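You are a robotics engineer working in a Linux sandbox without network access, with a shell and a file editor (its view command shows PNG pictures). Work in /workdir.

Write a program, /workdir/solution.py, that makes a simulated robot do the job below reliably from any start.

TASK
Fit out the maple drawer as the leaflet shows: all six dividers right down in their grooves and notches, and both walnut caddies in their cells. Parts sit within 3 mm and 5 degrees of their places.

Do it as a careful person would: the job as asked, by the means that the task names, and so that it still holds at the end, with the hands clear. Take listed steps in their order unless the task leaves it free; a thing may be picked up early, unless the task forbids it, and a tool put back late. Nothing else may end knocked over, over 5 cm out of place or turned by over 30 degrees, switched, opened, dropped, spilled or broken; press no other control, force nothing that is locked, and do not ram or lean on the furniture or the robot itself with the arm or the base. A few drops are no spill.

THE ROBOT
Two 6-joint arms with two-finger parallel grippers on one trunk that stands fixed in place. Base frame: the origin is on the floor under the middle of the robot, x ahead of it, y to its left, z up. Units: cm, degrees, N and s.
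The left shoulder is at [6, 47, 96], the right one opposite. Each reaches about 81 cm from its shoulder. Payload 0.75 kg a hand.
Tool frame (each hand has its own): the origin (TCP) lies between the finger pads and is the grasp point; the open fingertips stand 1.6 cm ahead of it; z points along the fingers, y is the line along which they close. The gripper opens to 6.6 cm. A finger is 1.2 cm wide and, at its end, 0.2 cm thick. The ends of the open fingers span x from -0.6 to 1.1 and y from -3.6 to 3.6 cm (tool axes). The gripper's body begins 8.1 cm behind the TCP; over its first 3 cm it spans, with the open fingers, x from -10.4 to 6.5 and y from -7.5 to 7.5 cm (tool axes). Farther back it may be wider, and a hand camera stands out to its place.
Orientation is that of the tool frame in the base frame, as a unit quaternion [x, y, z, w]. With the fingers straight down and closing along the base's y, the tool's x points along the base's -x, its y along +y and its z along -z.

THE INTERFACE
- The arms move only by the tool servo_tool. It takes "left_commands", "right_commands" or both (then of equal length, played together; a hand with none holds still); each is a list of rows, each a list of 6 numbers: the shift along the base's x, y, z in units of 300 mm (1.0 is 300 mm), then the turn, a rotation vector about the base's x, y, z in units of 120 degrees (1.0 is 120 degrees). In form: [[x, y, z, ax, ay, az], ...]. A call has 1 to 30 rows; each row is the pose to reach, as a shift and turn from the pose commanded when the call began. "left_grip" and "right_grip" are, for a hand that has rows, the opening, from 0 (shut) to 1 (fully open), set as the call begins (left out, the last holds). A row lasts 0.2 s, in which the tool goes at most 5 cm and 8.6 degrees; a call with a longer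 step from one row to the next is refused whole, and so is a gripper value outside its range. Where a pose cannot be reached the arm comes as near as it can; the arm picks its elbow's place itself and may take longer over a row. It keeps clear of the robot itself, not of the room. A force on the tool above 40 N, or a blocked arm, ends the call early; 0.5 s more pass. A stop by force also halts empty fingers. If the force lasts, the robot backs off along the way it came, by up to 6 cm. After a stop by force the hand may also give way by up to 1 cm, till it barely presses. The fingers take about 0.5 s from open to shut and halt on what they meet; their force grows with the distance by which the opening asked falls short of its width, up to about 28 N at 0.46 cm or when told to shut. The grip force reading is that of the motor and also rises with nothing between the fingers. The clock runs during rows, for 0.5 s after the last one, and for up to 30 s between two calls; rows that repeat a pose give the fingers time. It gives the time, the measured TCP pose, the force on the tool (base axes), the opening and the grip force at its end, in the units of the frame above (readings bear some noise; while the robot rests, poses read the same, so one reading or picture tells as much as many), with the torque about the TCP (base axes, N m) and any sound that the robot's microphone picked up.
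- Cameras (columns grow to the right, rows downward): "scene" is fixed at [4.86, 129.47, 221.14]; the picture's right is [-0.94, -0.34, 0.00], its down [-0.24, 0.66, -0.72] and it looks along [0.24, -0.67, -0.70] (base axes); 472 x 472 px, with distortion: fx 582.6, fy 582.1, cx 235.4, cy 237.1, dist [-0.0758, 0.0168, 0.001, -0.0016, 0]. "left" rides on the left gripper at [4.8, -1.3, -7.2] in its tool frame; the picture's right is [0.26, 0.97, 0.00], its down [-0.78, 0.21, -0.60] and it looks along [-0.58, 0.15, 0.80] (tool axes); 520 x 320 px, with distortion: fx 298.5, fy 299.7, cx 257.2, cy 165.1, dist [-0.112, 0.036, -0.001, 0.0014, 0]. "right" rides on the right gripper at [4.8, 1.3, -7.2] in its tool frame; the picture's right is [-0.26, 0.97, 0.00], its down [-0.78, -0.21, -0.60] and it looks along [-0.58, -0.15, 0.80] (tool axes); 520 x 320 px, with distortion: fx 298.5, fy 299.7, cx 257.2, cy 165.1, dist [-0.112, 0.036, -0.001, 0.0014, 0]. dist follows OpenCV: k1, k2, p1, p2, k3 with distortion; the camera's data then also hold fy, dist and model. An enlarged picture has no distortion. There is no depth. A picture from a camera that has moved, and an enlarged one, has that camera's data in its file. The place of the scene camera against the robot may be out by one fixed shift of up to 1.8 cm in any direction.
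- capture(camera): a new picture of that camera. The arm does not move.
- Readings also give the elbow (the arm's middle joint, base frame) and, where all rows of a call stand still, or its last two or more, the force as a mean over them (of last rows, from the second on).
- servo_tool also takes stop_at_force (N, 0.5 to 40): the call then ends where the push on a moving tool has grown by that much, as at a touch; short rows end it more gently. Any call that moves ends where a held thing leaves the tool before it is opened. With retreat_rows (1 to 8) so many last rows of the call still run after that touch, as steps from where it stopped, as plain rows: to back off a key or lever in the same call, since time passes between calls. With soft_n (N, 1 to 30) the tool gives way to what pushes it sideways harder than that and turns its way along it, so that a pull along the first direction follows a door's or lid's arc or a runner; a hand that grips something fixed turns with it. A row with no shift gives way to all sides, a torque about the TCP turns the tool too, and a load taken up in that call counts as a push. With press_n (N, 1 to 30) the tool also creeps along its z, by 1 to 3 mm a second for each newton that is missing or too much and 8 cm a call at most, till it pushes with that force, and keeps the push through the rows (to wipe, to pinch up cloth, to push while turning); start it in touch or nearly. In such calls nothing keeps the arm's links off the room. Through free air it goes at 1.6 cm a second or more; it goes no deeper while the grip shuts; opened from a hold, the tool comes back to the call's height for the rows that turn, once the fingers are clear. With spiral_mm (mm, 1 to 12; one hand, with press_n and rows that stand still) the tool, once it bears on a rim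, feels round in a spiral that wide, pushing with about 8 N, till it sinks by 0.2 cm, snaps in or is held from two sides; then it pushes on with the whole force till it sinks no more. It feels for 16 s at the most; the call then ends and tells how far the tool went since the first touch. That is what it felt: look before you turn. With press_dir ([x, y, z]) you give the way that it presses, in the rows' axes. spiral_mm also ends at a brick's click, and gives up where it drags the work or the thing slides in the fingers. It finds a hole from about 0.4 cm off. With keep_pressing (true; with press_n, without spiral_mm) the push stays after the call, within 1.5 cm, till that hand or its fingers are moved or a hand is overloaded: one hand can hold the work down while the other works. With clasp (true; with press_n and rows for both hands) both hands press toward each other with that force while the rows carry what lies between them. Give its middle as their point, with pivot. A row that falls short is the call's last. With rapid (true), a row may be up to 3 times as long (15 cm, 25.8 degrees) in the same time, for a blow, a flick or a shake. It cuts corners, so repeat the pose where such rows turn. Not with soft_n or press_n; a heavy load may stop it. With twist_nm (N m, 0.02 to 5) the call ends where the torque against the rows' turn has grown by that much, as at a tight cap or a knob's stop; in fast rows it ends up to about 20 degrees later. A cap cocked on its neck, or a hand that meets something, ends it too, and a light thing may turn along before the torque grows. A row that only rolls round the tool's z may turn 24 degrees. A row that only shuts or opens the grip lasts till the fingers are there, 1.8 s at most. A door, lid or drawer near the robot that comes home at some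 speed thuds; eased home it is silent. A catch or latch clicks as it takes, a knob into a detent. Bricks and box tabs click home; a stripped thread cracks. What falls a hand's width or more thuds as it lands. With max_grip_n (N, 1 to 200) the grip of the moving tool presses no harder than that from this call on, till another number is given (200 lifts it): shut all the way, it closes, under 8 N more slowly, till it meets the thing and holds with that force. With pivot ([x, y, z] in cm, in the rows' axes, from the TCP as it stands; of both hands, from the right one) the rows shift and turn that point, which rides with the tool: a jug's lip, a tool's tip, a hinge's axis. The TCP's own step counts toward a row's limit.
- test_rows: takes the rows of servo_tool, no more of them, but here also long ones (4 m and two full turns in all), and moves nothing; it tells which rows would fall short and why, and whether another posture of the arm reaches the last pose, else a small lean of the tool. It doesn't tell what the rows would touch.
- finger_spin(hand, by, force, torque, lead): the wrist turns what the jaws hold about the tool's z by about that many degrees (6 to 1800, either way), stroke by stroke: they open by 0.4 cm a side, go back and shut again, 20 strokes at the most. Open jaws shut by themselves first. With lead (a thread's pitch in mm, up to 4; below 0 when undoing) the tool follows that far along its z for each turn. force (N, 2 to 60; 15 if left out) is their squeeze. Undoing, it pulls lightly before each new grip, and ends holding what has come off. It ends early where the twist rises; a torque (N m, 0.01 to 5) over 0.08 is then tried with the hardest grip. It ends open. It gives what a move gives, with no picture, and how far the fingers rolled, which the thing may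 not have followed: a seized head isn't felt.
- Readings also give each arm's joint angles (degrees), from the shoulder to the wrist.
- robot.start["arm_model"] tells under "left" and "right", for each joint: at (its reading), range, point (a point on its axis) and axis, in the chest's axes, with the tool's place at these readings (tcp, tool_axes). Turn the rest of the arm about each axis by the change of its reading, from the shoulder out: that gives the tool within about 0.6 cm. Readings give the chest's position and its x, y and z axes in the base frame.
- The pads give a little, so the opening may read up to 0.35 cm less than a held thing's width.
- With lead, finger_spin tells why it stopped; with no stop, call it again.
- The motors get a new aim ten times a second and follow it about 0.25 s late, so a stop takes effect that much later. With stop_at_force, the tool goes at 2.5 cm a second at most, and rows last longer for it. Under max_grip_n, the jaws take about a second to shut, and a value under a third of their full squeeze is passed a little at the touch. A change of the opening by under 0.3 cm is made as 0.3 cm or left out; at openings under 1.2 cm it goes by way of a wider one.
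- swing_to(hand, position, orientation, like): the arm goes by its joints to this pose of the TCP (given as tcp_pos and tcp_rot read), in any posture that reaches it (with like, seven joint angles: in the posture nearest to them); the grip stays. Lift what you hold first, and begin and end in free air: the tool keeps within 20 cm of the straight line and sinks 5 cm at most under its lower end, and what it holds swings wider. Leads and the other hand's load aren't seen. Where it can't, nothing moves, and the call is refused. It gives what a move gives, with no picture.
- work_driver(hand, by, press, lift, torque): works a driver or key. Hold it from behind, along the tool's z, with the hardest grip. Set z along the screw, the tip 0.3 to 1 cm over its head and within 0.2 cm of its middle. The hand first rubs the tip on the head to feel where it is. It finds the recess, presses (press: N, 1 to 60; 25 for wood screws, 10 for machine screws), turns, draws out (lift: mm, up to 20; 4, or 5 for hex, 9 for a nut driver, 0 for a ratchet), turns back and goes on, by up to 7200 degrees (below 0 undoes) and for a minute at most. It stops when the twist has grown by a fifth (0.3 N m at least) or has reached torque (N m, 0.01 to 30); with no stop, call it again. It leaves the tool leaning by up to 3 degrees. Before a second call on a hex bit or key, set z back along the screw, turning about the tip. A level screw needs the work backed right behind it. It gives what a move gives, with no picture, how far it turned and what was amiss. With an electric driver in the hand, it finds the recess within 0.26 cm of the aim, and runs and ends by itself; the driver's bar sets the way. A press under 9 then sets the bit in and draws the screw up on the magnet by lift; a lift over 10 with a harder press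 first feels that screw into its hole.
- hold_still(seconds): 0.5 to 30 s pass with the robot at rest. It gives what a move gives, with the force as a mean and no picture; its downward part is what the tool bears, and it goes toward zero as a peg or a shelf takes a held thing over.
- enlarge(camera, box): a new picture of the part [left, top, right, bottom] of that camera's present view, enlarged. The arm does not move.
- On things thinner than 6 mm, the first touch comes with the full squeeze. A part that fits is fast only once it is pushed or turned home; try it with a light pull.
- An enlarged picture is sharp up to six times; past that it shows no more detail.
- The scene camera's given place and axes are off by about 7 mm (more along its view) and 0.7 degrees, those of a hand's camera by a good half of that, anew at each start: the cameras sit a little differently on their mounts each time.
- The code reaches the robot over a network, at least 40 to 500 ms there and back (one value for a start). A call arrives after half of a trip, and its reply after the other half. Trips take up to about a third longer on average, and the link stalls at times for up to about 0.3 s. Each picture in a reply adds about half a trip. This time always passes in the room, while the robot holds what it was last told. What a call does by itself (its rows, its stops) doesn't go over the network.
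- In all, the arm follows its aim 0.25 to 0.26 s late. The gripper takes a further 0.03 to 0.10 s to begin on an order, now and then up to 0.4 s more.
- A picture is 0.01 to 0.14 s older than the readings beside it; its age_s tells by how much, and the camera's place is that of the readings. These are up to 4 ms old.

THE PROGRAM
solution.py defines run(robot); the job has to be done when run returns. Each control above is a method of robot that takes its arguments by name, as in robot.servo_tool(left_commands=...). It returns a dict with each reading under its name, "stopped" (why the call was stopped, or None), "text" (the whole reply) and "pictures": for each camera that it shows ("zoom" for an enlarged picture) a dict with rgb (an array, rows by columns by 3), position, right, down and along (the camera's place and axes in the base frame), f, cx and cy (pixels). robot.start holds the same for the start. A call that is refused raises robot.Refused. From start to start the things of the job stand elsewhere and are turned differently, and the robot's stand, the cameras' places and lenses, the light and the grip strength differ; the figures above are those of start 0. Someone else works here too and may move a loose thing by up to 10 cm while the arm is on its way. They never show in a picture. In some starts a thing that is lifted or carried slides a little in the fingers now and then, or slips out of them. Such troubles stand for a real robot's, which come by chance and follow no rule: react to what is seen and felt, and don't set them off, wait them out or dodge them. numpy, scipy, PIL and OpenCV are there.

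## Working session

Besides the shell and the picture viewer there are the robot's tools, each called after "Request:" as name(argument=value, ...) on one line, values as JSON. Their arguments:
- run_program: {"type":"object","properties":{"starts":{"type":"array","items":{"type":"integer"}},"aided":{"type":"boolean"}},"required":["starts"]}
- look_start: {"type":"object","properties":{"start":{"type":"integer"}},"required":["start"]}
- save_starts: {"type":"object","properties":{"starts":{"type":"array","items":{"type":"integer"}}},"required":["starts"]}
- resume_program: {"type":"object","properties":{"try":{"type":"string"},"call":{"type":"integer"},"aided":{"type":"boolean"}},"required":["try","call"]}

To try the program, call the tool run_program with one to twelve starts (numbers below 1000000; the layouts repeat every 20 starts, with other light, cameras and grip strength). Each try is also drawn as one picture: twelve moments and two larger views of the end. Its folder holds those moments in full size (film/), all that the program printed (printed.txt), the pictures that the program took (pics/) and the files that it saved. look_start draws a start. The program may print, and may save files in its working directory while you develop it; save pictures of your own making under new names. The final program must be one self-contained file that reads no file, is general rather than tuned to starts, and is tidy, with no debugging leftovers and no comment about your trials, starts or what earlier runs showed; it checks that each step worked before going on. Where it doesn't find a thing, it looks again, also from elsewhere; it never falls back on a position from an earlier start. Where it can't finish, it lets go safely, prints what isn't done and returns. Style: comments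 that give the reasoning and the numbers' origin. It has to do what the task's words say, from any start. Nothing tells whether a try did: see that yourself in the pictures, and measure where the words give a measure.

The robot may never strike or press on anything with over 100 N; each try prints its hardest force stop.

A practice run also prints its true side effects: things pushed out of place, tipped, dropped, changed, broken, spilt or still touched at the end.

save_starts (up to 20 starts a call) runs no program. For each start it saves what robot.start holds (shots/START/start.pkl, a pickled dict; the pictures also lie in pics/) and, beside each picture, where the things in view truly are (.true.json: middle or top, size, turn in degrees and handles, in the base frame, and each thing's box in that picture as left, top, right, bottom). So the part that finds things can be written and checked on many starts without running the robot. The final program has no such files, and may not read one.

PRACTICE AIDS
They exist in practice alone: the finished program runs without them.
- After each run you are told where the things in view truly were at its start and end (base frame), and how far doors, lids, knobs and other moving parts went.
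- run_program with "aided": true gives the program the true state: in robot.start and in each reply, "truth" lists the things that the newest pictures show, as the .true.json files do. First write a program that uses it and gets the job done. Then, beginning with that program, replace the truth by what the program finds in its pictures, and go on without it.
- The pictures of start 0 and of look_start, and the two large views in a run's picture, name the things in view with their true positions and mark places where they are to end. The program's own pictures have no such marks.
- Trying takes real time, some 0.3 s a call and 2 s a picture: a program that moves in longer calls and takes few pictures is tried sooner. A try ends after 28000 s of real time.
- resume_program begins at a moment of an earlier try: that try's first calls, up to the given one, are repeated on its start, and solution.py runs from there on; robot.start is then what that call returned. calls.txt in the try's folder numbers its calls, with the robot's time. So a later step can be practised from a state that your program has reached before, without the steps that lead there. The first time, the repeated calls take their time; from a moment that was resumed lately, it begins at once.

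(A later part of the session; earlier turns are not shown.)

View /workdir/start0/pics/000_scene.png

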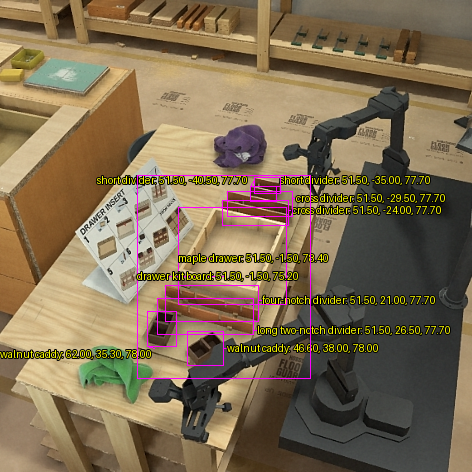

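```bash
cd /workdir; ls runs/013_start32 | grep -v '^v[0-9]' ; grep -v '^  look' runs/013_start32/printed.txt | cut -c1-220 | head -220
```

```text
calls.txt
film
film.png
log.pkl
pics
printed.txt
solution.py
state_0.pkl
state_1.pkl
state_2.pkl
state_3.pkl
state_4.pkl
state_5.pkl
state_6.pkl
state_7.pkl
kit True [51.22 -2.42 75.09 -0.   -0.    0.01]
   colour 278.94171674805006 [58.8  39.08 74.78 -1.63 -3.53 54.77]
   edges True [58.37 39.08 75.12 -0.19  0.01 56.49]
   colour 170.5235666106833 [46.78 44.09 74.04  2.29  4.98 29.82]
   edges True [ 47.1   43.67  74.88 -10.33   1.61  29.6 ]
checkpoint 0 at call 54
two-notch divider cost 12.9 left [-8.69  0.    4.26] [6.1 0.  0.6] 54
   opening 0.53 [ 1.83 -0.82  1.11 -0.11 -0.06  0.14]
@   -5.5-16.5 -1.7  0.0 | s -2.1 y  2.6  2.0 d -1.3-10.4 -> s -1.9 y  2.5  2.6 d -1.5-10.3 lean 40.5 [-8.65  4.27] [57.4, -1.6, 84.7] -90.0 2 [81.7, 87.6]
@   -5.5-16.5 -1.7  0.0 | s -2.2 y  1.4  2.4 d -6.8-16.9 -> s -2.3 y  1.0  2.0 d -6.0-16.8 lean 40.3 [-8.65  4.33] [57.4, -1.6, 85.3] -90.0 2 [82.2, 88.3]
@    5.5 -5.5 -1.7  0.0 | s -1.7 y  0.9  1.8 d  4.8 -6.4 -> s -1.7 y  0.7  4.2 d  4.0 -5.1 lean 40.7 [-8.69  4.3 ] [57.3, -1.6, 84.2] -91.0 2 [81.2, 87.2]
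@    5.5 -5.5  0.9  0.0 | s  0.1 y  1.3  3.9 d  2.9 -7.7 ->  lean 40.7 [-8.69  4.3 ] 
@    5.5 -5.5  1.0 -1.0 | s  0.6 y  1.6  0.0 d  7.9 -4.3 ->  lean 40.7 [-8.69  4.3 ] 
@    6.0  7.0  1.0 -1.0 | s  1.2 y  0.6 -0.7 d  7.2  8.8 -> s  0.6 y  0.3 -0.4 d  9.4  3.2 lean 39.3 [-8.64  4.35] [57.6, -1.4, 83.5] -90.0 1 [80.7, 86.3]
@   17.0 17.0  0.6  0.0 | s  0.8 y -0.2  0.7 d 18.5 18.8 -> s  0.8 y -0.2 -0.1 d 18.6 18.6 lean 39.3 [-8.64  4.35] [57.6, -1.4, 82.3] -90.0 1 [79.7, 84.8]
@   43.0 43.0  0.0  0.0 | s  0.7 y  0.5  0.3 d 44.5 45.4 -> s  1.2 y  0.7 -0.0 d 43.7 45.4 lean 39.4 [-8.6   4.29] [57.5, -1.4, 79.6] -90.0 1 [77.0, 82.2]
@   59.5 59.5  0.0  0.0 | s -0.3 y -0.4 -0.2 d 57.8 57.1 -> s -0.3 y -0.4 -0.2 d 57.8 57.1 lean 39.4 [-8.6  4.3] [57.6, -1.5, 78.3] -90.0 0 [75.8, 80.9]
   left at [ 0.13 -0.16  0.32  0.01 -0.09 -0.04]
checkpoint 1 at call 99
four-notch divider cost 1.3 left [-1.87  0.    4.14] [-4.1  0.   0.6] 99
   opening 0.53 [-0.95  0.21  1.15 -0.01  0.16  0.02]
@   -5.5-16.5 -1.7  0.0 | s -0.5 y  2.1  2.9 d -4.5-14.0 -> s -0.1 y  2.1  3.2 d -5.3-14.2 lean 20.1 [-2.05  4.19] [47.1, -1.4, 85.1] -90.0 2 [82.1, 88.1]
@   -5.5-16.5 -1.7  0.0 | s -1.2 y  2.1  0.6 d -5.3-15.6 -> s -1.3 y  2.2  1.1 d -5.0-15.7 lean 20.0 [-2.06  4.2 ] [47.2, -1.5, 85.1] -90.0 2 [82.1, 88.1]
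@   -5.5-16.5 -1.7  0.0 | s -0.3 y  0.2 -1.1 d -3.6-13.2 -> s -0.3 y  0.0 -0.9 d -3.6-13.3 lean 20.0 [-2.06  4.2 ] [47.4, -1.5, 84.9] -90.0 2 [81.9, 87.9]
@    5.5 -5.5 -1.7  0.0 | s -1.7 y -0.4  0.2 d  6.6 -3.3 -> s -1.2 y -0.3  0.2 d  5.6 -3.1 lean 20.2 [-2.03  4.15] [47.4, -1.6, 83.9] -90.0 2 [81.0, 86.9]
@    5.5 -5.5  0.9  0.0 | s -0.8 y -0.6  1.3 d  7.4 -2.9 ->  lean 20.2 [-2.03  4.15] 
@    5.5 -5.5  1.9 -0.8 | s  0.7 y  0.4 -0.1 d  8.6 -1.8 ->  lean 20.2 [-2.03  4.15] 
@    6.0  7.0  1.9 -0.8 | s  1.3 y -0.1 -0.2 d  5.3  6.2 -> s  1.1 y -0.4 -0.2 d  6.5  5.1 lean 19.8 [-2.02  4.17] [47.4, -1.4, 83.5] -90.0 1 [80.9, 86.1]
@   17.0 17.0  1.5  0.0 | s  1.1 y -0.3  0.3 d 18.5 19.5 -> s  1.1 y  0.1  0.4 d 17.9 19.8 lean 20.0 [-2.04  4.15] [47.4, -1.4, 82.2] -90.0 0 [79.6, 84.8]
@   43.0 43.0  0.0  0.0 | s  0.9 y -0.5 -0.2 d 44.5 45.3 -> s  0.8 y -0.4  0.1 d 44.0 46.0 lean 20.2 [-2.06  4.15] [47.4, -1.4, 79.6] -90.0 0 [77.0, 82.1]
@   59.5 59.5  0.0  0.0 | s -0.5 y -0.6  0.7 d 57.3 57.3 -> s -0.5 y -0.6  0.7 d 57.3 57.3 lean 20.3 [-2.05  4.15] [47.4, -1.6, 78.3] -90.0 0 [75.8, 80.8]
   left at [ 0.28 -0.21  0.2   0.03 -0.19 -0.12]
checkpoint 2 at call 146
cross divider cost 7.1 right [-6.42  0.    4.23] [0.  5.1 0.6] 146
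   opening 0.51 [-0.41  0.68 -0.38  0.15  0.1   0.14]
@   -5.5-16.5 -1.7  0.0 | s -0.8 y  1.0  0.8 d -3.2-13.5 -> s -0.8 y  0.9  1.1 d -3.3-13.1 lean 34.8 [-6.48  4.15] [51.5, 3.6, 84.9] 0.0 2 [81.9, 87.9]
@    5.5 -5.5 -1.7  0.0 | s -2.1 y  0.6  1.0 d  6.8 -3.8 -> s -1.9 y  0.6  1.5 d  6.8 -3.7 lean 34.8 [-6.46  4.16] [51.6, 3.5, 83.9] 0.0 2 [80.9, 87.0]
@    5.5 -5.5  0.9  0.0 | s -0.8 y  0.6  1.1 d  8.1 -3.2 ->  lean 34.8 [-6.46  4.16] 
@    5.5 -5.5  1.9 -0.7 | s  0.5 y  0.2 -0.6 d  5.8 -5.6 ->  lean 34.8 [-6.46  4.16] 
@    6.0  7.0  1.9 -0.7 | s  0.7 y -0.0 -0.5 d  5.4  5.8 -> s  0.6 y  0.0 -0.3 d  5.5  6.1 lean 34.9 [-6.47  4.17] [51.5, 3.6, 83.5] 0.0 0 [81.0, 86.0]
@   17.0 17.0  1.5  0.0 | s  0.7 y  0.1  0.2 d 17.5 17.5 -> s  0.7 y  0.0  0.0 d 17.3 17.6 lean 34.9 [-6.47  4.16] [51.5, 3.6, 82.3] 0.0 0 [79.8, 84.9]
@   43.0 43.0  0.0  0.0 | s  0.3 y  0.4  0.1 d 45.8 46.2 -> s -0.1 y  0.4  0.0 d 45.6 46.1 lean 34.9 [-6.51  4.14] [51.5, 3.6, 79.5] 0.0 0 [77.0, 82.0]
@   59.5 59.5  0.0  0.0 | s -1.5 y  0.1 -0.1 d 58.2 57.7 -> s -1.5 y  0.1 -0.1 d 58.2 57.7 lean 35.0 [-6.6   4.17] [51.5, 3.6, 78.3] 0.0 0 [75.8, 80.8]
   left at [ 0.97  0.26  0.4  -0.28 -0.15  0.16]
checkpoint 3 at call 188
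cross divider cost 0.6 right [-0.36  0.    4.1 ] [ 0.  -5.1  0.6] 188
   opening 0.51 [-0.43 -0.56 -0.56 -0.23  0.09  0.09]
@   -5.5-16.5 -1.7  0.0 | s -2.2 y -0.4 -0.2 d -4.1-15.2 -> s -1.5 y -0.5 -0.3 d -1.4 -7.9 lean 15.8 [-0.41  4.45] [51.6, -6.5, 84.5] 0.0 2 [81.7, 87.4]
@    5.5 -5.5 -1.7  0.0 | s -2.9 y  0.2 -0.7 d  7.8 -3.3 -> s -3.0 y  0.3 -0.7 d  7.8 -3.5 lean 15.8 [-0.42  4.45] [51.7, -6.6, 83.9] 0.0 3 [80.7, 87.0]
@    5.5 -5.5  0.9  0.0 | s -0.8 y -0.2 -0.2 d  6.5 -5.1 ->  lean 15.8 [-0.42  4.45] 
@    5.5 -5.5  1.9  0.1 | s  0.4 y  0.9  1.4 d  8.5 -3.8 ->  lean 15.8 [-0.42  4.45] 
@    5.5 -5.5  1.9 -0.7 | s  0.9 y  1.3  2.3 d  5.9 -5.5 ->  lean 15.8 [-0.42  4.45] 
@    5.5 -5.5  1.9 -1.7 | s  0.9 y  0.8 -0.9 d  5.4 -5.2 ->  lean 15.8 [-0.42  4.45] 
@    6.0  7.0  1.9 -1.7 | s  1.7 y  0.1 -1.5 d  3.5  4.2 -> s  0.5 y  0.1 -1.5 d  8.2 -0.1 lean 13.8 [-0.37  4.48] [51.4, -6.5, 83.7] 1.0 2 [80.8, 86.6]
@    5.5 -5.5  0.9  0.0 | s  0.8 y  0.9  1.3 d  6.6 -4.5 ->  lean 13.8 [-0.37  4.48] 
@    5.5 -5.5  0.9 -0.8 | s  0.6 y  0.6 -0.8 d  5.1 -5.8 ->  lean 13.8 [-0.37  4.48] 
@    6.0  7.0  0.9 -0.8 | s  1.0 y  1.2  0.3 d  6.2  8.2 -> s  0.5 y  1.1  0.6 d  8.3  6.5 lean 12.9 [-0.35  4.5 ] [51.4, -6.6, 83.4] 0.0 1 [80.8, 85.9]
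@   17.0 17.0  0.5  0.0 | s -0.5 y  0.6 -0.0 d 17.3 17.1 -> s -0.6 y  0.5  0.2 d 17.0 17.0 lean 12.9 [-0.36  4.48] [51.6, -6.6, 82.3] 0.0 1 [79.8, 84.9]
@   43.0 43.0  0.0  0.0 | s  0.3 y  0.3  0.9 d 43.0 43.8 -> s  0.4 y  0.4  0.7 d 42.8 43.9 lean 13.0 [-0.36  4.48] [51.5, -6.6, 79.8] 0.0 1 [77.2, 82.3]
@   59.5 59.5  0.0  0.0 | s -0.5 y -0.1  0.3 d 56.2 57.2 -> s -0.5 y -0.1  0.3 d 56.2 57.2 lean 13.3 [-0.38  4.46] [51.6, -6.6, 78.4] 0.0 1 [75.9, 80.9]
   left at [ 0.38  0.42  0.63 -0.23 -0.11  0.18]
checkpoint 4 at call 235
short divider cost 11.0 right [-1.14  0.    3.83] [-8.2  0.   0.6] 235
   opening 0.51 [ 0.96  0.23  0.26  0.03 -0.19  0.05]
   stand 0.7 [-1.78 -0.63  5.36 -0.34  0.3   0.02]
   stand -0.15 [-0.2   0.98  0.18  0.13  0.05 -0.06]
   left at [-0.37  0.72 -0.09 -0.54  0.76  0.17]
short divider cost 0.8 left [1.13 0.   4.14] [-7.6 10.2  0.6] 261
   opening 0.51 [-1.31 -0.35 -1.1   0.06  0.36 -0.2 ]
@   -5.5 -5.5 -1.7  0.0 | s -1.9 y  0.3  0.3 d -6.5 -6.8 -> s -1.9 y  0.3  0.2 d -6.7 -7.0 lean 16.2 [1.21 4.19] [44.1, 8.7, 84.8] 0.0 1 [82.2, 87.3]
@    5.0  5.0 -1.7  0.0 | s -3.4 y  1.3  1.6 d  3.7  3.2 -> s -3.4 y  1.3  1.6 d  3.7  3.2 lean 16.2 [1.2  4.19] [44.3, 8.6, 83.7] 0.0 1 [81.2, 86.3]
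@   -5.5 -5.5 -1.7  0.0 | s -3.0 y  0.5  0.6 d -5.7 -5.7 -> s -3.2 y  0.3  0.3 d -5.7 -5.9 lean 16.1 [1.19 4.17] [44.2, 8.7, 84.7] 0.0 1 [82.1, 87.2]
@    5.0  5.0 -1.7  0.0 | s -2.7 y -0.5 -0.5 d  4.4  4.3 -> s -2.7 y -0.4 -0.6 d  4.8  4.7 lean 16.1 [1.19 4.21] [44.1, 8.7, 83.6] 0.0 1 [81.1, 86.1]
@    5.0  5.0  0.9  0.0 | s  0.1 y -0.8 -0.9 d  4.6  4.7 ->  lean 16.1 [1.19 4.21] 
@   17.0 17.0  0.5  0.0 | s  0.5 y -0.7 -0.8 d 17.0 17.2 -> s  0.7 y -0.6 -0.7 d 16.5 17.0 lean 16.3 [1.2  4.18] [43.9, 8.8, 82.4] 0.0 0 [79.9, 84.9]
@   43.0 43.0  1.0  0.0 | s  0.2 y  0.1  0.4 d 42.6 42.5 -> s -0.1 y  0.1  0.5 d 42.3 42.2 lean 16.3 [1.18 4.15] [43.9, 8.7, 79.8] 0.0 1 [77.3, 82.3]
@   59.5 59.5  0.0  0.0 | s  0.1 y -0.2  0.3 d 56.8 57.6 -> s  0.1 y -0.2  0.3 d 56.8 57.6 lean 16.9 [1.22 4.17] [43.9, 8.7, 78.3] 0.0 1 [75.8, 80.8]
   left at [ 0.32 -0.23  0.53  0.28  0.31 -0.19]
checkpoint 5 at call 305
short divider cost 1.7 right [0.4 0.  4. ] [ -7.6 -10.2   0.6] 305
   opening 0.48 [-0.91 -0.15  0.51 -0.21  0.11  0.07]
@   -5.5 -5.5 -1.7  0.0 | s -1.0 y  1.0  0.9 d -5.2 -5.1 -> s -0.8 y  1.1  1.1 d -5.3 -5.0 lean 0.0 [0.34 4.4 ] [44.0, -11.8, 84.6] 0.0 1 [82.1, 87.2]
@    5.0  5.0 -1.7  0.0 | s -2.3 y  0.9  1.0 d  3.0  2.9 -> s -2.3 y  0.9  1.1 d  3.2  3.1 lean 0.0 [0.34 4.42] [44.1, -11.7, 83.8] 0.0 1 [81.3, 86.3]
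@    5.0  5.0  0.9  0.0 | s -2.1 y  0.2  0.7 d  5.3  5.0 ->  lean 0.0 [0.34 4.42] 
@    5.0  5.0  1.9 -0.4 | s  0.5 y  0.3  0.1 d  6.2  6.4 ->  lean 0.0 [0.34 4.42] 
@   17.0 17.0  1.5  0.0 | s  0.6 y  0.5  0.5 d 16.3 16.2 -> s  0.5 y  0.6  0.5 d 16.3 16.2 lean 0.0 [0.33 4.43] [43.9, -11.7, 82.5] 0.0 1 [80.0, 85.0]
@   43.0 43.0  1.0  0.0 | s -1.0 y -0.1 -0.1 d 35.6 35.2 -> s -0.9 y  0.2  0.1 d 35.7 34.6 lean -0.3 [0.36 4.4 ] [44.0, -11.6, 80.6] 0.0 1 [78.0, 83.2]
@   27.0 27.0  1.0  0.0 | s  0.7 y  0.3  0.4 d 27.4 27.5 -> s  0.2 y  0.6  0.4 d 27.8 27.6 lean -0.5 [0.34 4.42] [43.9, -11.7, 81.5] 0.0 0 [79.0, 84.0]
@   27.0 27.0  0.9  0.0 | s -0.9 y  0.2 -0.0 d 26.4 25.9 ->  lean -0.5 [0.34 4.42] 
@   27.0 27.0  1.9  0.0 | s  0.3 y  0.4  0.6 d 26.7 26.6 ->  lean -0.5 [0.34 4.42] 
@   43.0 43.0  1.9  0.0 | s -0.6 y  0.2 -0.1 d 38.2 37.5 -> s -1.1 y  0.3 -0.1 d 38.7 36.2 lean -1.5 [0.36 4.37] [43.9, -11.6, 80.4] 0.0 2 [77.7, 83.0]
@   27.0 27.0  1.9  0.0 | s  0.4 y  0.5  0.7 d 27.5 27.3 -> s  0.5 y  0.4  0.7 d 27.9 27.6 lean -1.6 [0.37 4.41] [43.9, -11.7, 81.3] 0.0 1 [78.8, 83.9]
@   27.0 27.0  0.9  0.0 | s  0.1 y  0.2  0.3 d 26.1 26.0 ->  lean -1.6 [0.37 4.41] 
@   43.0 43.0  0.9  0.0 | s -0.5 y  0.4  0.4 d 41.8 41.8 -> s -0.6 y  0.3  0.3 d 41.3 41.6 lean -1.4 [0.35 4.37] [44.0, -11.7, 80.0] 0.0 1 [77.5, 82.5]
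@   59.5 59.5  0.0  0.0 | s -0.7 y -0.0 -0.4 d 58.0 58.0 -> s -0.7 y -0.0 -0.4 d 58.0 58.0 lean -1.5 [0.36 4.36] [44.0, -11.6, 78.3] 0.0 1 [75.8, 80.8]
   left at [ 1.41 -3.46 -0.07 -3.82 -0.29  0.76]
short divider cost 0.0 right [0.4 0.  4. ] [ -7.6 -10.2   0.6] 359
   opening 0.53 [-0.35  0.42 -0.87  0.02 -0.01 -0.13]
@   -5.5 -5.5 -1.7  0.0 | s -2.5 y -0.5 -1.0 d -6.3 -6.9 -> s -2.7 y -0.7 -1.0 d -0.7 -1.9 lean -4.6 [0.51 4.41] [44.2, -11.6, 84.3] 0.0 1 [81.6, 86.9]
@    5.0  5.0 -1.7  0.0 | s -4.4 y -0.7 -0.3 d  4.2  3.9 -> s -4.4 y -0.9 -0.4 d  4.1  3.9 lean -4.5 [0.5 4.4] [44.3, -11.6, 83.7] 0.0 1 [81.2, 86.3]
@   -5.5 -5.5 -1.7  0.0 | s -3.5 y -0.3 -0.4 d -5.8 -6.1 -> s -3.5 y -0.3 -0.2 d -5.6 -5.8 lean -4.4 [0.49 4.43] [44.3, -11.6, 84.7] 0.0 1 [82.2, 87.3]
@   -5.5 -5.5 -1.7  0.0 | s -1.8 y  1.1  1.2 d -5.3 -5.0 -> s -1.8 y  1.1  1.2 d -5.3 -5.2 lean -4.5 [0.5  4.42] [44.1, -11.8, 84.7] 0.0 1 [82.1, 87.2]
@    5.0  5.0 -1.7  0.0 | s -3.2 y -0.2 -0.3 d  5.1  4.7 -> s -3.0 y -0.2 -0.2 d  4.9  5.1 lean -4.2 [0.51 4.43] [44.2, -11.6, 83.7] 0.0 1 [81.1, 86.2]
@    5.0  5.0  0.9  0.0 | s -2.8 y  0.3  0.8 d  4.8  4.0 ->  lean -4.2 [0.51 4.43] 
@    5.0  5.0  1.9 -0.5 | s  0.1 y  0.6  0.1 d  6.5  6.1 ->  lean -4.2 [0.51 4.43] 
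@   17.0 17.0  1.5  0.0 | s  0.8 y  0.5  0.7 d 17.8 17.9 -> s  0.7 y  0.6  0.8 d 17.9 17.7 lean -4.4 [0.51 4.43] [43.9, -11.7, 82.4] 0.0 1 [79.8, 85.0]
@   43.0 43.0  1.0  0.0 | s -0.2 y  0.4  0.2 d 36.2 35.9 -> s -0.5 y  0.5  0.3 d 36.4 35.5 lean -4.7 [0.5  4.42] [43.9, -11.7, 80.6] 0.0 1 [78.0, 83.1]
@   27.0 27.0  1.0  0.0 | s  0.3 y  0.4  1.0 d 27.5 27.5 -> s  0.6 y  0.7  1.3 d 27.7 28.2 lean -4.4 [0.51 4.46] [43.9, -11.7, 81.4] 0.0 1 [78.8, 83.9]
@   27.0 27.0  0.9  0.0 | s  0.1 y  0.7  0.9 d 27.7 27.6 ->  lean -4.4 [0.51 4.46] 
@   43.0 43.0  0.9  0.0 | s  0.9 y  0.7  0.7 d 43.4 43.7 -> s  0.7 y  0.7  0.6 d 43.4 43.3 lean -4.7 [0.51 4.44] [43.9, -11.7, 79.8] 0.0 1 [77.3, 82.4]
@   59.5 59.5  0.0  0.0 | s  1.0 y  0.2  0.2 d 57.0 58.3 -> s  1.0 y  0.2  0.2 d 57.0 58.3 lean -4.0 [0.49 4.38] [43.9, -11.7, 78.3] 0.0 0 [75.8, 80.9]
   left at [-0.91  0.6   0.76 -0.31  1.35 -0.35]
checkpoint 6 at call 414
caddy cost 9.4 left [-1.13  0.    4.46] [-4.1  5.1  5.6] 414
   opening 0.69 [-0.55 -0.61 -0.92 -0.21  0.    0.  ]
   stand 0.7 [-1.81  0.09  4.12  0.16  0.3   0.02]
   stand -0.15 [ 1.   -0.19 -1.17 -0.27  0.13  0.12]
   left at [ 1.33 -1.72 -0.18  0.35  0.49  0.05]
caddy cost 2.3 right [-0.33  0.    4.83] [  9.35 -10.35   0.6 ] 443
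   opening 0.69 [-2.01  0.33 -3.63 -0.15  0.23  0.06]
The right arm stopped: stopped in row 5 (right hand): the held thing left the tool; the commanded pose is now the measured one
Looking again: the caddy is not in the fingers.
   colour 283.9686482722951 [  49.14    2.65   78.77   11.47  -12.89 -104.09]
   edges False [  48.93    2.07   79.46    8.28  -15.73 -104.99]
   colour 439.8199678119122 [48.57  2.33 79.32 -4.56 -8.77 77.26]
   edges True [47.78  2.18 80.24 -0.34  0.5  77.12]
caddy cost 2.7 right [0.33 0.   4.83] [  9.35 -10.35   0.6 ] 466
   opening 0.69 [ 0.7  -1.12 -0.1  -0.03  0.2  -0.17]
@   -5.5 -5.5 -0.7  0.0 | s  0.2 y -0.8 -1.0 d -5.9 -5.8 -> s  0.2 y -0.7 -0.9 d -5.2 -5.6 lean 35.4 [0.26 4.83] [60.9, -11.8, 85.0] 90.0 1 [82.1, 87.9]
@    4.2  4.2 -0.7  0.0 | s -0.9 y -0.8 -0.9 d  2.7  2.7 -> s -0.4 y -0.9 -0.9 d  2.6  3.1 lean 34.8 [0.25 4.85] [60.8, -11.8, 84.1] 90.0 1 [81.2, 87.1]
@    4.2  4.2  1.9  0.0 | s  1.1 y -1.2 -1.3 d  2.7  2.6 ->  lean 34.8 [0.25 4.85] 
@   17.0 17.0  1.5  0.0 | s  0.3 y  0.2 -0.0 d 18.1 17.9 -> s -0.4 y  0.6  0.5 d 18.3 17.7 lean 35.2 [0.29 4.85] [60.8, -11.7, 82.6] 90.0 1 [79.8, 85.5]
@   43.0 43.0  0.0  0.0 | s -0.8 y  0.9  0.8 d 43.3 43.1 -> s -1.1 y  0.8  0.6 d 43.2 42.9 lean 35.3 [0.3  4.83] [60.8, -11.7, 80.1] 90.0 1 [77.3, 83.0]
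   centre [ 1.48 -1.09  0.  ]
   centre [-1.7  -0.39  0.  ]
   centre [-0.03  0.03  0.  ]
@   59.5 59.5  0.0  0.0 | s  1.6 y  1.6  1.3 d 58.7 58.8 -> s  1.6 y  1.6  1.3 d 58.7 58.8 lean 35.2 [0.29 4.92] [61.0, -11.6, 78.7] 90.0 1 [75.8, 81.5]
   left at [ 1.46  2.61 -0.6  -0.17 -0.13  0.42]
caddy cost 2.3 right [0.35 0.   4.8 ] [  9.35 -10.35   0.6 ] 512
   opening 0.69 [ 0.36 -0.12  0.75  0.01 -0.27  0.04]
@   -5.5 -5.5 -0.7  0.0 | s -1.4 y  1.3  1.0 d -3.1 -3.1 -> s -1.6 y  1.9  1.5 d -3.2 -3.7 lean 30.2 [0.38 4.76] [60.7, -11.6, 84.6] 90.0 1 [81.7, 87.5]
@   -5.5 -5.5 -0.7  0.0 | s -0.6 y -1.9 -1.7 d -4.7 -4.9 -> s -0.9 y -1.9 -1.8 d -4.4 -4.8 lean 30.5 [0.39 4.78] [60.8, -12.0, 84.8] 90.0 1 [81.8, 87.7]
@   -5.5 -5.5 -0.7  0.0 | s -2.0 y -1.7 -1.7 d -2.9 -3.2 -> s -1.7 y -1.8 -1.9 d -3.3 -3.6 lean 30.4 [0.37 4.74] [60.7, -12.0, 84.6] 90.0 1 [81.7, 87.5]
@    4.2  4.2 -0.7  0.0 | s -1.1 y  0.8  0.7 d  3.8  3.8 -> s -1.4 y  0.9  0.8 d  4.2  3.9 lean 30.7 [0.38 4.77] [60.8, -11.8, 83.9] 90.0 1 [81.0, 86.8]
@    4.2  4.2  1.9  0.0 | s  1.7 y  1.1  1.2 d  2.0  2.1 ->  lean 30.7 [0.38 4.77] 
@   17.0 17.0  1.5  0.0 | s  0.6 y  0.7  0.7 d 17.0 16.9 -> s  0.3 y  0.5  0.5 d 17.8 17.5 lean 30.9 [0.38 4.83] [60.9, -11.7, 82.6] 90.0 1 [79.7, 85.5]
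@   43.0 43.0  0.0  0.0 | s -0.4 y  0.7  0.7 d 40.7 40.6 -> s -0.6 y  0.9  0.9 d 40.6 41.3 lean 30.2 [0.45 4.86] [60.8, -11.7, 80.3] 90.0 1 [77.4, 83.2]
   centre [-0.13  0.25  0.  ]
@   59.5 59.5  0.0  0.0 | s -0.2 y  1.9  1.8 d 57.0 55.7 -> s -0.2 y  1.9  1.8 d 57.0 55.7 lean 31.7 [0.39 4.84] [61.0, -11.7, 78.7] 90.0 1 [75.8, 81.6]
@   61.0 61.0  0.0  0.0 | s  0.8 y  3.0  2.9 d 57.1 56.5 -> s  0.8 y  3.0  2.9 d 57.1 56.5 lean 32.9 [0.34 4.87] [61.0, -11.6, 78.7] 90.0 1 [75.8, 81.6]
   left at [0.99 3.91 0.05 1.09 0.78 0.01]
caddy cost 2.3 right [0.33 0.   4.83] [  9.35 -10.35   0.6 ] 563
   opening 0.69 [ 1.14  0.07  1.11 -0.07 -0.06  0.12]
@   -5.5 -5.5 -0.7  0.0 | s -1.2 y -0.9 -0.8 d -5.1 -5.3 -> s -1.4 y -1.0 -0.8 d -4.0 -4.1 lean 35.0 [0.44 5.04] [60.7, -11.8, 84.9] 90.0 0 [82.1, 87.7]
@    4.2  4.2 -0.7  0.0 | s -0.8 y -0.6 -0.7 d  5.5  5.6 -> s -0.5 y -0.4 -0.4 d  4.5  4.8 lean 34.7 [0.43 4.95] [60.8, -11.8, 84.0] 90.0 1 [81.1, 86.8]
@    4.2  4.2  1.9  0.0 | s  1.4 y -1.7 -1.8 d  3.6  3.5 ->  lean 34.7 [0.43 4.95] 
@    4.2  4.2  1.9  1.0 | s  2.2 y -0.5  0.5 d  2.8  2.9 ->  lean 34.7 [0.43 4.95] 
@   17.0 17.0  1.5  0.0 | s  0.2 y  0.8  0.6 d 16.7 16.5 -> s -0.8 y  0.9  0.6 d 16.7 15.5 lean 35.8 [0.43 4.91] [60.8, -11.7, 82.8] 90.0 1 [79.9, 85.7]
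@   43.0 43.0  0.0  0.0 | s  0.6 y  0.1 -0.1 d 42.6 42.8 -> s  0.3 y -0.2 -0.3 d 43.0 43.1 lean 35.9 [0.45 4.94] [60.9, -11.8, 80.1] 90.0 1 [77.2, 83.0]
   centre [-1.57  0.61  0.  ]
   centre [ 0.59 -0.22  0.  ]
@   59.5 59.5  0.0  0.0 | s -0.3 y -0.5 -0.5 d 58.1 56.5 -> s -0.3 y -0.5 -0.5 d 58.1 56.5 lean 37.6 [0.39 5.02] [61.0, -11.7, 78.8] 90.0 1 [75.9, 81.7]
   left at [ 1.11  2.09 -0.18  0.17  0.85 -0.27]
caddy cost 2.2 right [0.33 0.   4.83] [  9.35 -10.35   0.6 ] 606
   opening 0.69 [ 1.41 -0.2   0.75 -0.04 -0.31  0.17]
@   -5.5 -5.5 -0.7  0.0 | s -2.1 y  1.0  1.1 d -9.6 -9.6 -> s -2.5 y  1.0  1.2 d -9.4 -9.6 lean 31.1 [0.6  5.33] [60.6, -11.7, 85.4] 90.0 0 [82.6, 88.3]
@    4.2  4.2 -0.7  0.0 | s -1.0 y -2.0 -2.1 d  8.5  8.3 -> s -1.2 y -2.0 -2.1 d  8.8  8.0 lean 31.7 [0.56 5.33] [60.8, -11.9, 83.6] 90.0 0 [80.8, 86.5]
@    4.2  4.2  1.9  0.0 | s  0.8 y -0.5 -0.4 d  5.9  5.8 ->  lean 31.7 [0.56 5.33] 
@    4.2  4.2  2.3  0.2 | s  1.4 y -0.6 -0.2 d  5.9  5.6 ->  lean 31.7 [0.56 5.33] 
@   17.0 17.0  1.9  0.0 | s  1.6 y  0.1  0.1 d 19.9 19.8 -> s  1.1 y  0.0  0.1 d 20.1 19.9 lean 31.9 [0.6  5.34] [61.0, -11.7, 82.5] 90.0 0 [79.7, 85.3]
@   43.0 43.0  0.0  0.0 | s -0.3 y  0.1  0.1 d 46.4 46.3 -> s -0.0 y  0.1  0.0 d 46.6 46.5 lean 31.9 [0.58 5.36] [60.9, -11.7, 79.8] 90.0 0 [77.0, 82.7]
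   centre [-1.18 -1.31  0.  ]
   centre [ 0.66 -0.15  0.  ]
@   59.5 59.5  0.0  0.0 | s  2.4 y  3.0  2.8 d 58.0 59.3 -> s  2.4 y  3.0  2.8 d 58.0 59.3 lean 31.2 [0.6  5.35] [61.0, -11.5, 78.7] 90.0 1 [75.8, 81.5]
   left at [ 2.01  3.15 -0.81 -0.04 -0.36 -0.04]
caddy cost 2.4 right [0.35 0.   4.8 ] [  9.35 -10.35   0.6 ] 649
   opening 0.69 [-0.37 -1.34 -2.16 -0.27  0.21 -0.06]
@   -5.5 -5.5 -0.7  0.0 | s -1.2 y -0.0  0.3 d -7.6 -7.6 -> s -1.9 y -0.2  0.1 d -6.9 -7.9 lean 30.3 [0.37 4.58] [60.7, -11.7, 85.2] 90.0 1 [82.3, 88.1]
@    4.2  4.2 -0.7  0.0 | s  0.7 y  0.6  0.3 d  4.6  4.9 -> s  1.0 y  0.5  0.1 d  5.3  5.6 lean 30.3 [0.35 4.64] [60.9, -11.7, 84.0] 91.0 1 [81.0, 86.9]
@    4.2  4.2  1.9  0.0 | s  2.8 y -0.6 -0.3 d  0.9  0.9 ->  lean 30.3 [0.35 4.64] 
@   17.0 17.0  1.5  0.0 | s  7.5 y  4.7  4.3 d  1.6  3.3 -> s  7.4 y  4.8  4.6 d  3.2  4.7 lean 30.5 [0.34 4.78] [61.5, -11.3, 84.3] 90.0 2 [81.4, 87.2]
@   -5.5 -5.5 -0.7  0.0 | s -1.0 y  0.4  0.4 d -2.6 -2.9 -> s -0.6 y  0.4  0.4 d -5.6 -4.3 lean 28.9 [0.43 4.56] [60.8, -11.7, 85.0] 90.0 2 [82.1, 87.9]
@    4.2  4.2 -0.7  0.0 | s -0.6 y -1.0 -1.1 d  5.7  5.4 -> s -1.8 y -0.6 -0.6 d  6.6  4.6 lean 30.6 [0.4  4.59] [60.8, -11.8, 83.9] 91.0 1 [81.0, 86.7]
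@    4.2  4.2  1.9  0.0 | s  0.2 y  2.0  1.6 d  7.4  7.4 ->  lean 30.6 [0.4  4.59] 
@    4.2  4.2  2.9 -1.0 | s -0.6 y  0.9  0.0 d  8.5  8.1 ->  lean 30.6 [0.4  4.59] 
@    4.2  4.2  3.9 -1.0 | s  0.1 y  0.4 -0.5 d  6.3  5.9 ->  lean 30.6 [0.4  4.59] 
@   -5.5 -5.5 -0.7  0.0 | s -0.8 y -0.8 -0.9 d -3.3 -3.3 -> s  0.6 y -1.3 -1.3 d -4.4 -2.4 lean 28.5 [0.43 4.57] [60.8, -11.8, 84.8] 90.0 2 [81.9, 87.8]
@    4.2  4.2 -0.7  0.0 | s -1.2 y -1.7 -1.6 d  3.9  3.6 -> s -2.1 y -1.6 -1.5 d  4.8  3.0 lean 30.1 [0.38 4.59] [60.8, -11.9, 84.1] 90.0 1 [81.2, 87.0]
@    4.2  4.2  1.9  0.0 | s  1.9 y  1.2  1.2 d  2.8  2.9 ->  lean 30.1 [0.38 4.59] 
The right arm stopped: stopped in row 6 (right hand): the force on the tool changed by as much as was asked; the commanded pose now lies on the row's line, as far along as the tool got
@   17.0 17.0  1.5  0.0 | s  0.8 y  2.0  2.0 d  4.9  5.4 -> s  1.4 y  1.9  1.8 d  4.4  6.0 lean 29.0 [0.4  4.59] [60.9, -11.5, 84.0] 90.0 2 [81.1, 86.9]
@   -5.5 -5.5 -0.7  0.0 | s  0.7 y  0.8  0.7 d -6.5 -6.2 -> s  0.9 y  0.7  0.5 d -6.3 -6.3 lean 29.3 [0.37 4.6 ] [60.9, -11.6, 85.1] 91.0 1 [82.2, 88.0]
@    4.2  4.2 -0.7  0.0 | s -1.5 y -0.6 -0.6 d  8.5  8.2 -> s -1.6 y -0.7 -0.9 d  8.5  8.0 lean 29.4 [0.38 4.59] [60.7, -11.8, 83.7] 90.0 1 [80.8, 86.6]
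@    4.2  4.2  1.9  0.0 | s  2.2 y -1.6 -1.6 d  3.4  3.2 ->  lean 29.4 [0.38 4.59] 
@    4.2  4.2  1.9  1.0 | s  0.5 y -0.9  0.3 d  5.2  4.8 ->  lean 29.4 [0.38 4.59] 
@    4.2  4.2  2.6  0.8 | s  1.6 y  2.4  2.9 d  6.2  5.9 ->  lean 29.4 [0.38 4.59] 
@    4.2  4.2  2.6 -0.2 | s  1.7 y  0.8  0.4 d  4.4  4.4 ->  lean 29.4 [0.38 4.59] 
@   17.0 17.0  2.2  0.0 | s  2.9 y  2.2  2.2 d 12.0 12.5 -> s  1.8 y  2.2  2.3 d 12.8 12.0 lean 30.6 [0.38 4.61] [61.1, -11.5, 83.3] 90.0 1 [80.4, 86.2]
The right arm stopped: stopped in row 5 (right hand): the force on the tool changed by as much as was asked; the commanded pose now lies on the row's line, as far along as the tool got
@   43.0 43.0  0.0  0.0 | s  1.6 y -0.1  0.1 d 14.3 13.7 -> s -0.2 y  0.0  0.2 d 14.4 12.0 lean 32.5 [0.4  4.55] [61.0, -11.7, 83.2] 90.0 2 [80.2, 86.2]
@   27.0 27.0  0.0  0.0 | s  2.5 y  1.5  1.7 d 14.7 15.5 -> s -1.1 y  2.7  3.0 d 13.2 10.0 lean 36.6 [0.45 4.26] [61.0, -11.6, 82.8] 90.0 2 [79.8, 85.7]
@   27.0 27.0  1.9  0.0 | s -0.9 y  3.3  3.2 d 27.4 27.3 ->  lean 36.6 [0.45 4.26] 
@   27.0 27.0  2.9 -1.0 | s -0.8 y  3.7  2.8 d 28.4 28.2 ->  lean 36.6 [0.45 4.26] 
@   27.0 27.0  3.9 -2.0 | s -1.2 y  3.7  1.8 d 28.8 28.2 ->  lean 36.6 [0.45 4.26] 
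@   43.0 43.0  0.0  0.0 | s -1.1 y -0.0 -0.0 d 44.8 44.7 -> s -0.8 y  0.5  0.6 d 46.0 45.7 lean 36.8 [0.41 4.36] [60.9, -11.8, 79.8] 90.0 2 [76.9, 82.7]
   centre [-0.99 -0.68  0.  ]
   centre [ 0.42 -0.27  0.  ]
@   59.5 59.5  0.0  0.0 | s  2.2 y  4.5  3.9 d 58.5 60.3 -> s  2.2 y  4.5  3.9 d 58.5 60.3 lean 35.7 [0.33 4.66] [60.9, -11.6, 78.7] 90.0 2 [75.8, 81.6]
   left at [-0.06  3.99 -1.63  2.15  0.61 -0.38]
caddy cost 2.3 right [0.35 0.   4.8 ] [  9.35 -10.35   0.6 ] 737
   opening 0.69 [ 0.74  0.3  -1.59  0.04  0.    0.02]
@   -5.5 -5.5 -0.7  0.0 | s -2.3 y  0.7  0.5 d -0.6 -1.0 -> s -2.2 y  0.2  0.0 d -0.2 -0.7 lean 29.0 [0.3  4.63] [60.6, -11.6, 84.5] 90.0 1 [81.7, 87.4]
@    4.2  4.2 -0.7  0.0 | s  0.1 y -0.8 -0.4 d  3.2  3.2 -> s -0.0 y -0.9 -0.5 d  3.6  3.6 lean 29.0 [0.31 4.67] [60.8, -11.6, 84.1] 90.0 1 [81.3, 87.0]
@    4.2  4.2  1.9  0.0 | s  1.7 y  1.4  1.3 d  4.0  3.9 ->  lean 29.0 [0.31 4.67] 
@   17.0 17.0  1.5  0.0 | s  3.3 y  2.3  2.3 d  3.9  4.7 -> s  3.3 y  2.0  2.2 d  4.8  5.0 lean 29.6 [0.28 4.73] [61.1, -11.4, 84.1] 90.0 0 [81.3, 86.9]
@   -5.5 -5.5 -0.7  0.0 | s -0.9 y -0.4 -0.6 d -5.2 -5.3 -> s -0.9 y -0.6 -0.7 d -5.8 -5.8 lean 29.4 [0.29 4.67] [60.7, -11.6, 85.1] 90.0 0 [82.3, 87.9]
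@    4.2  4.2 -0.7  0.0 | s -0.7 y  0.9  0.8 d  7.4  7.4 -> s -1.6 y  1.7  1.6 d  8.1  7.1 lean 30.5 [0.28 4.69] [60.8, -11.5, 83.8] 90.0 0 [81.0, 86.6]
@    4.2  4.2  1.9  0.0 | s  2.7 y  0.7  0.5 d  3.2  3.5 ->  lean 30.5 [0.28 4.69] 
@   17.0 17.0  1.5  0.0 | s  2.5 y  0.8  1.0 d  5.2  5.6 -> s  2.5 y  1.3  1.4 d  4.1  5.0 lean 30.1 [0.3  4.62] [61.0, -11.6, 84.0] 90.0 2 [81.1, 86.9]
@   -5.5 -5.5 -0.7  0.0 | s  0.7 y -0.0 -0.1 d -7.6 -7.3 -> s  1.1 y  0.1  0.1 d -6.5 -5.4 lean 29.4 [0.33 4.76] [60.9, -11.7, 85.2] 90.0 1 [82.3, 88.1]
```

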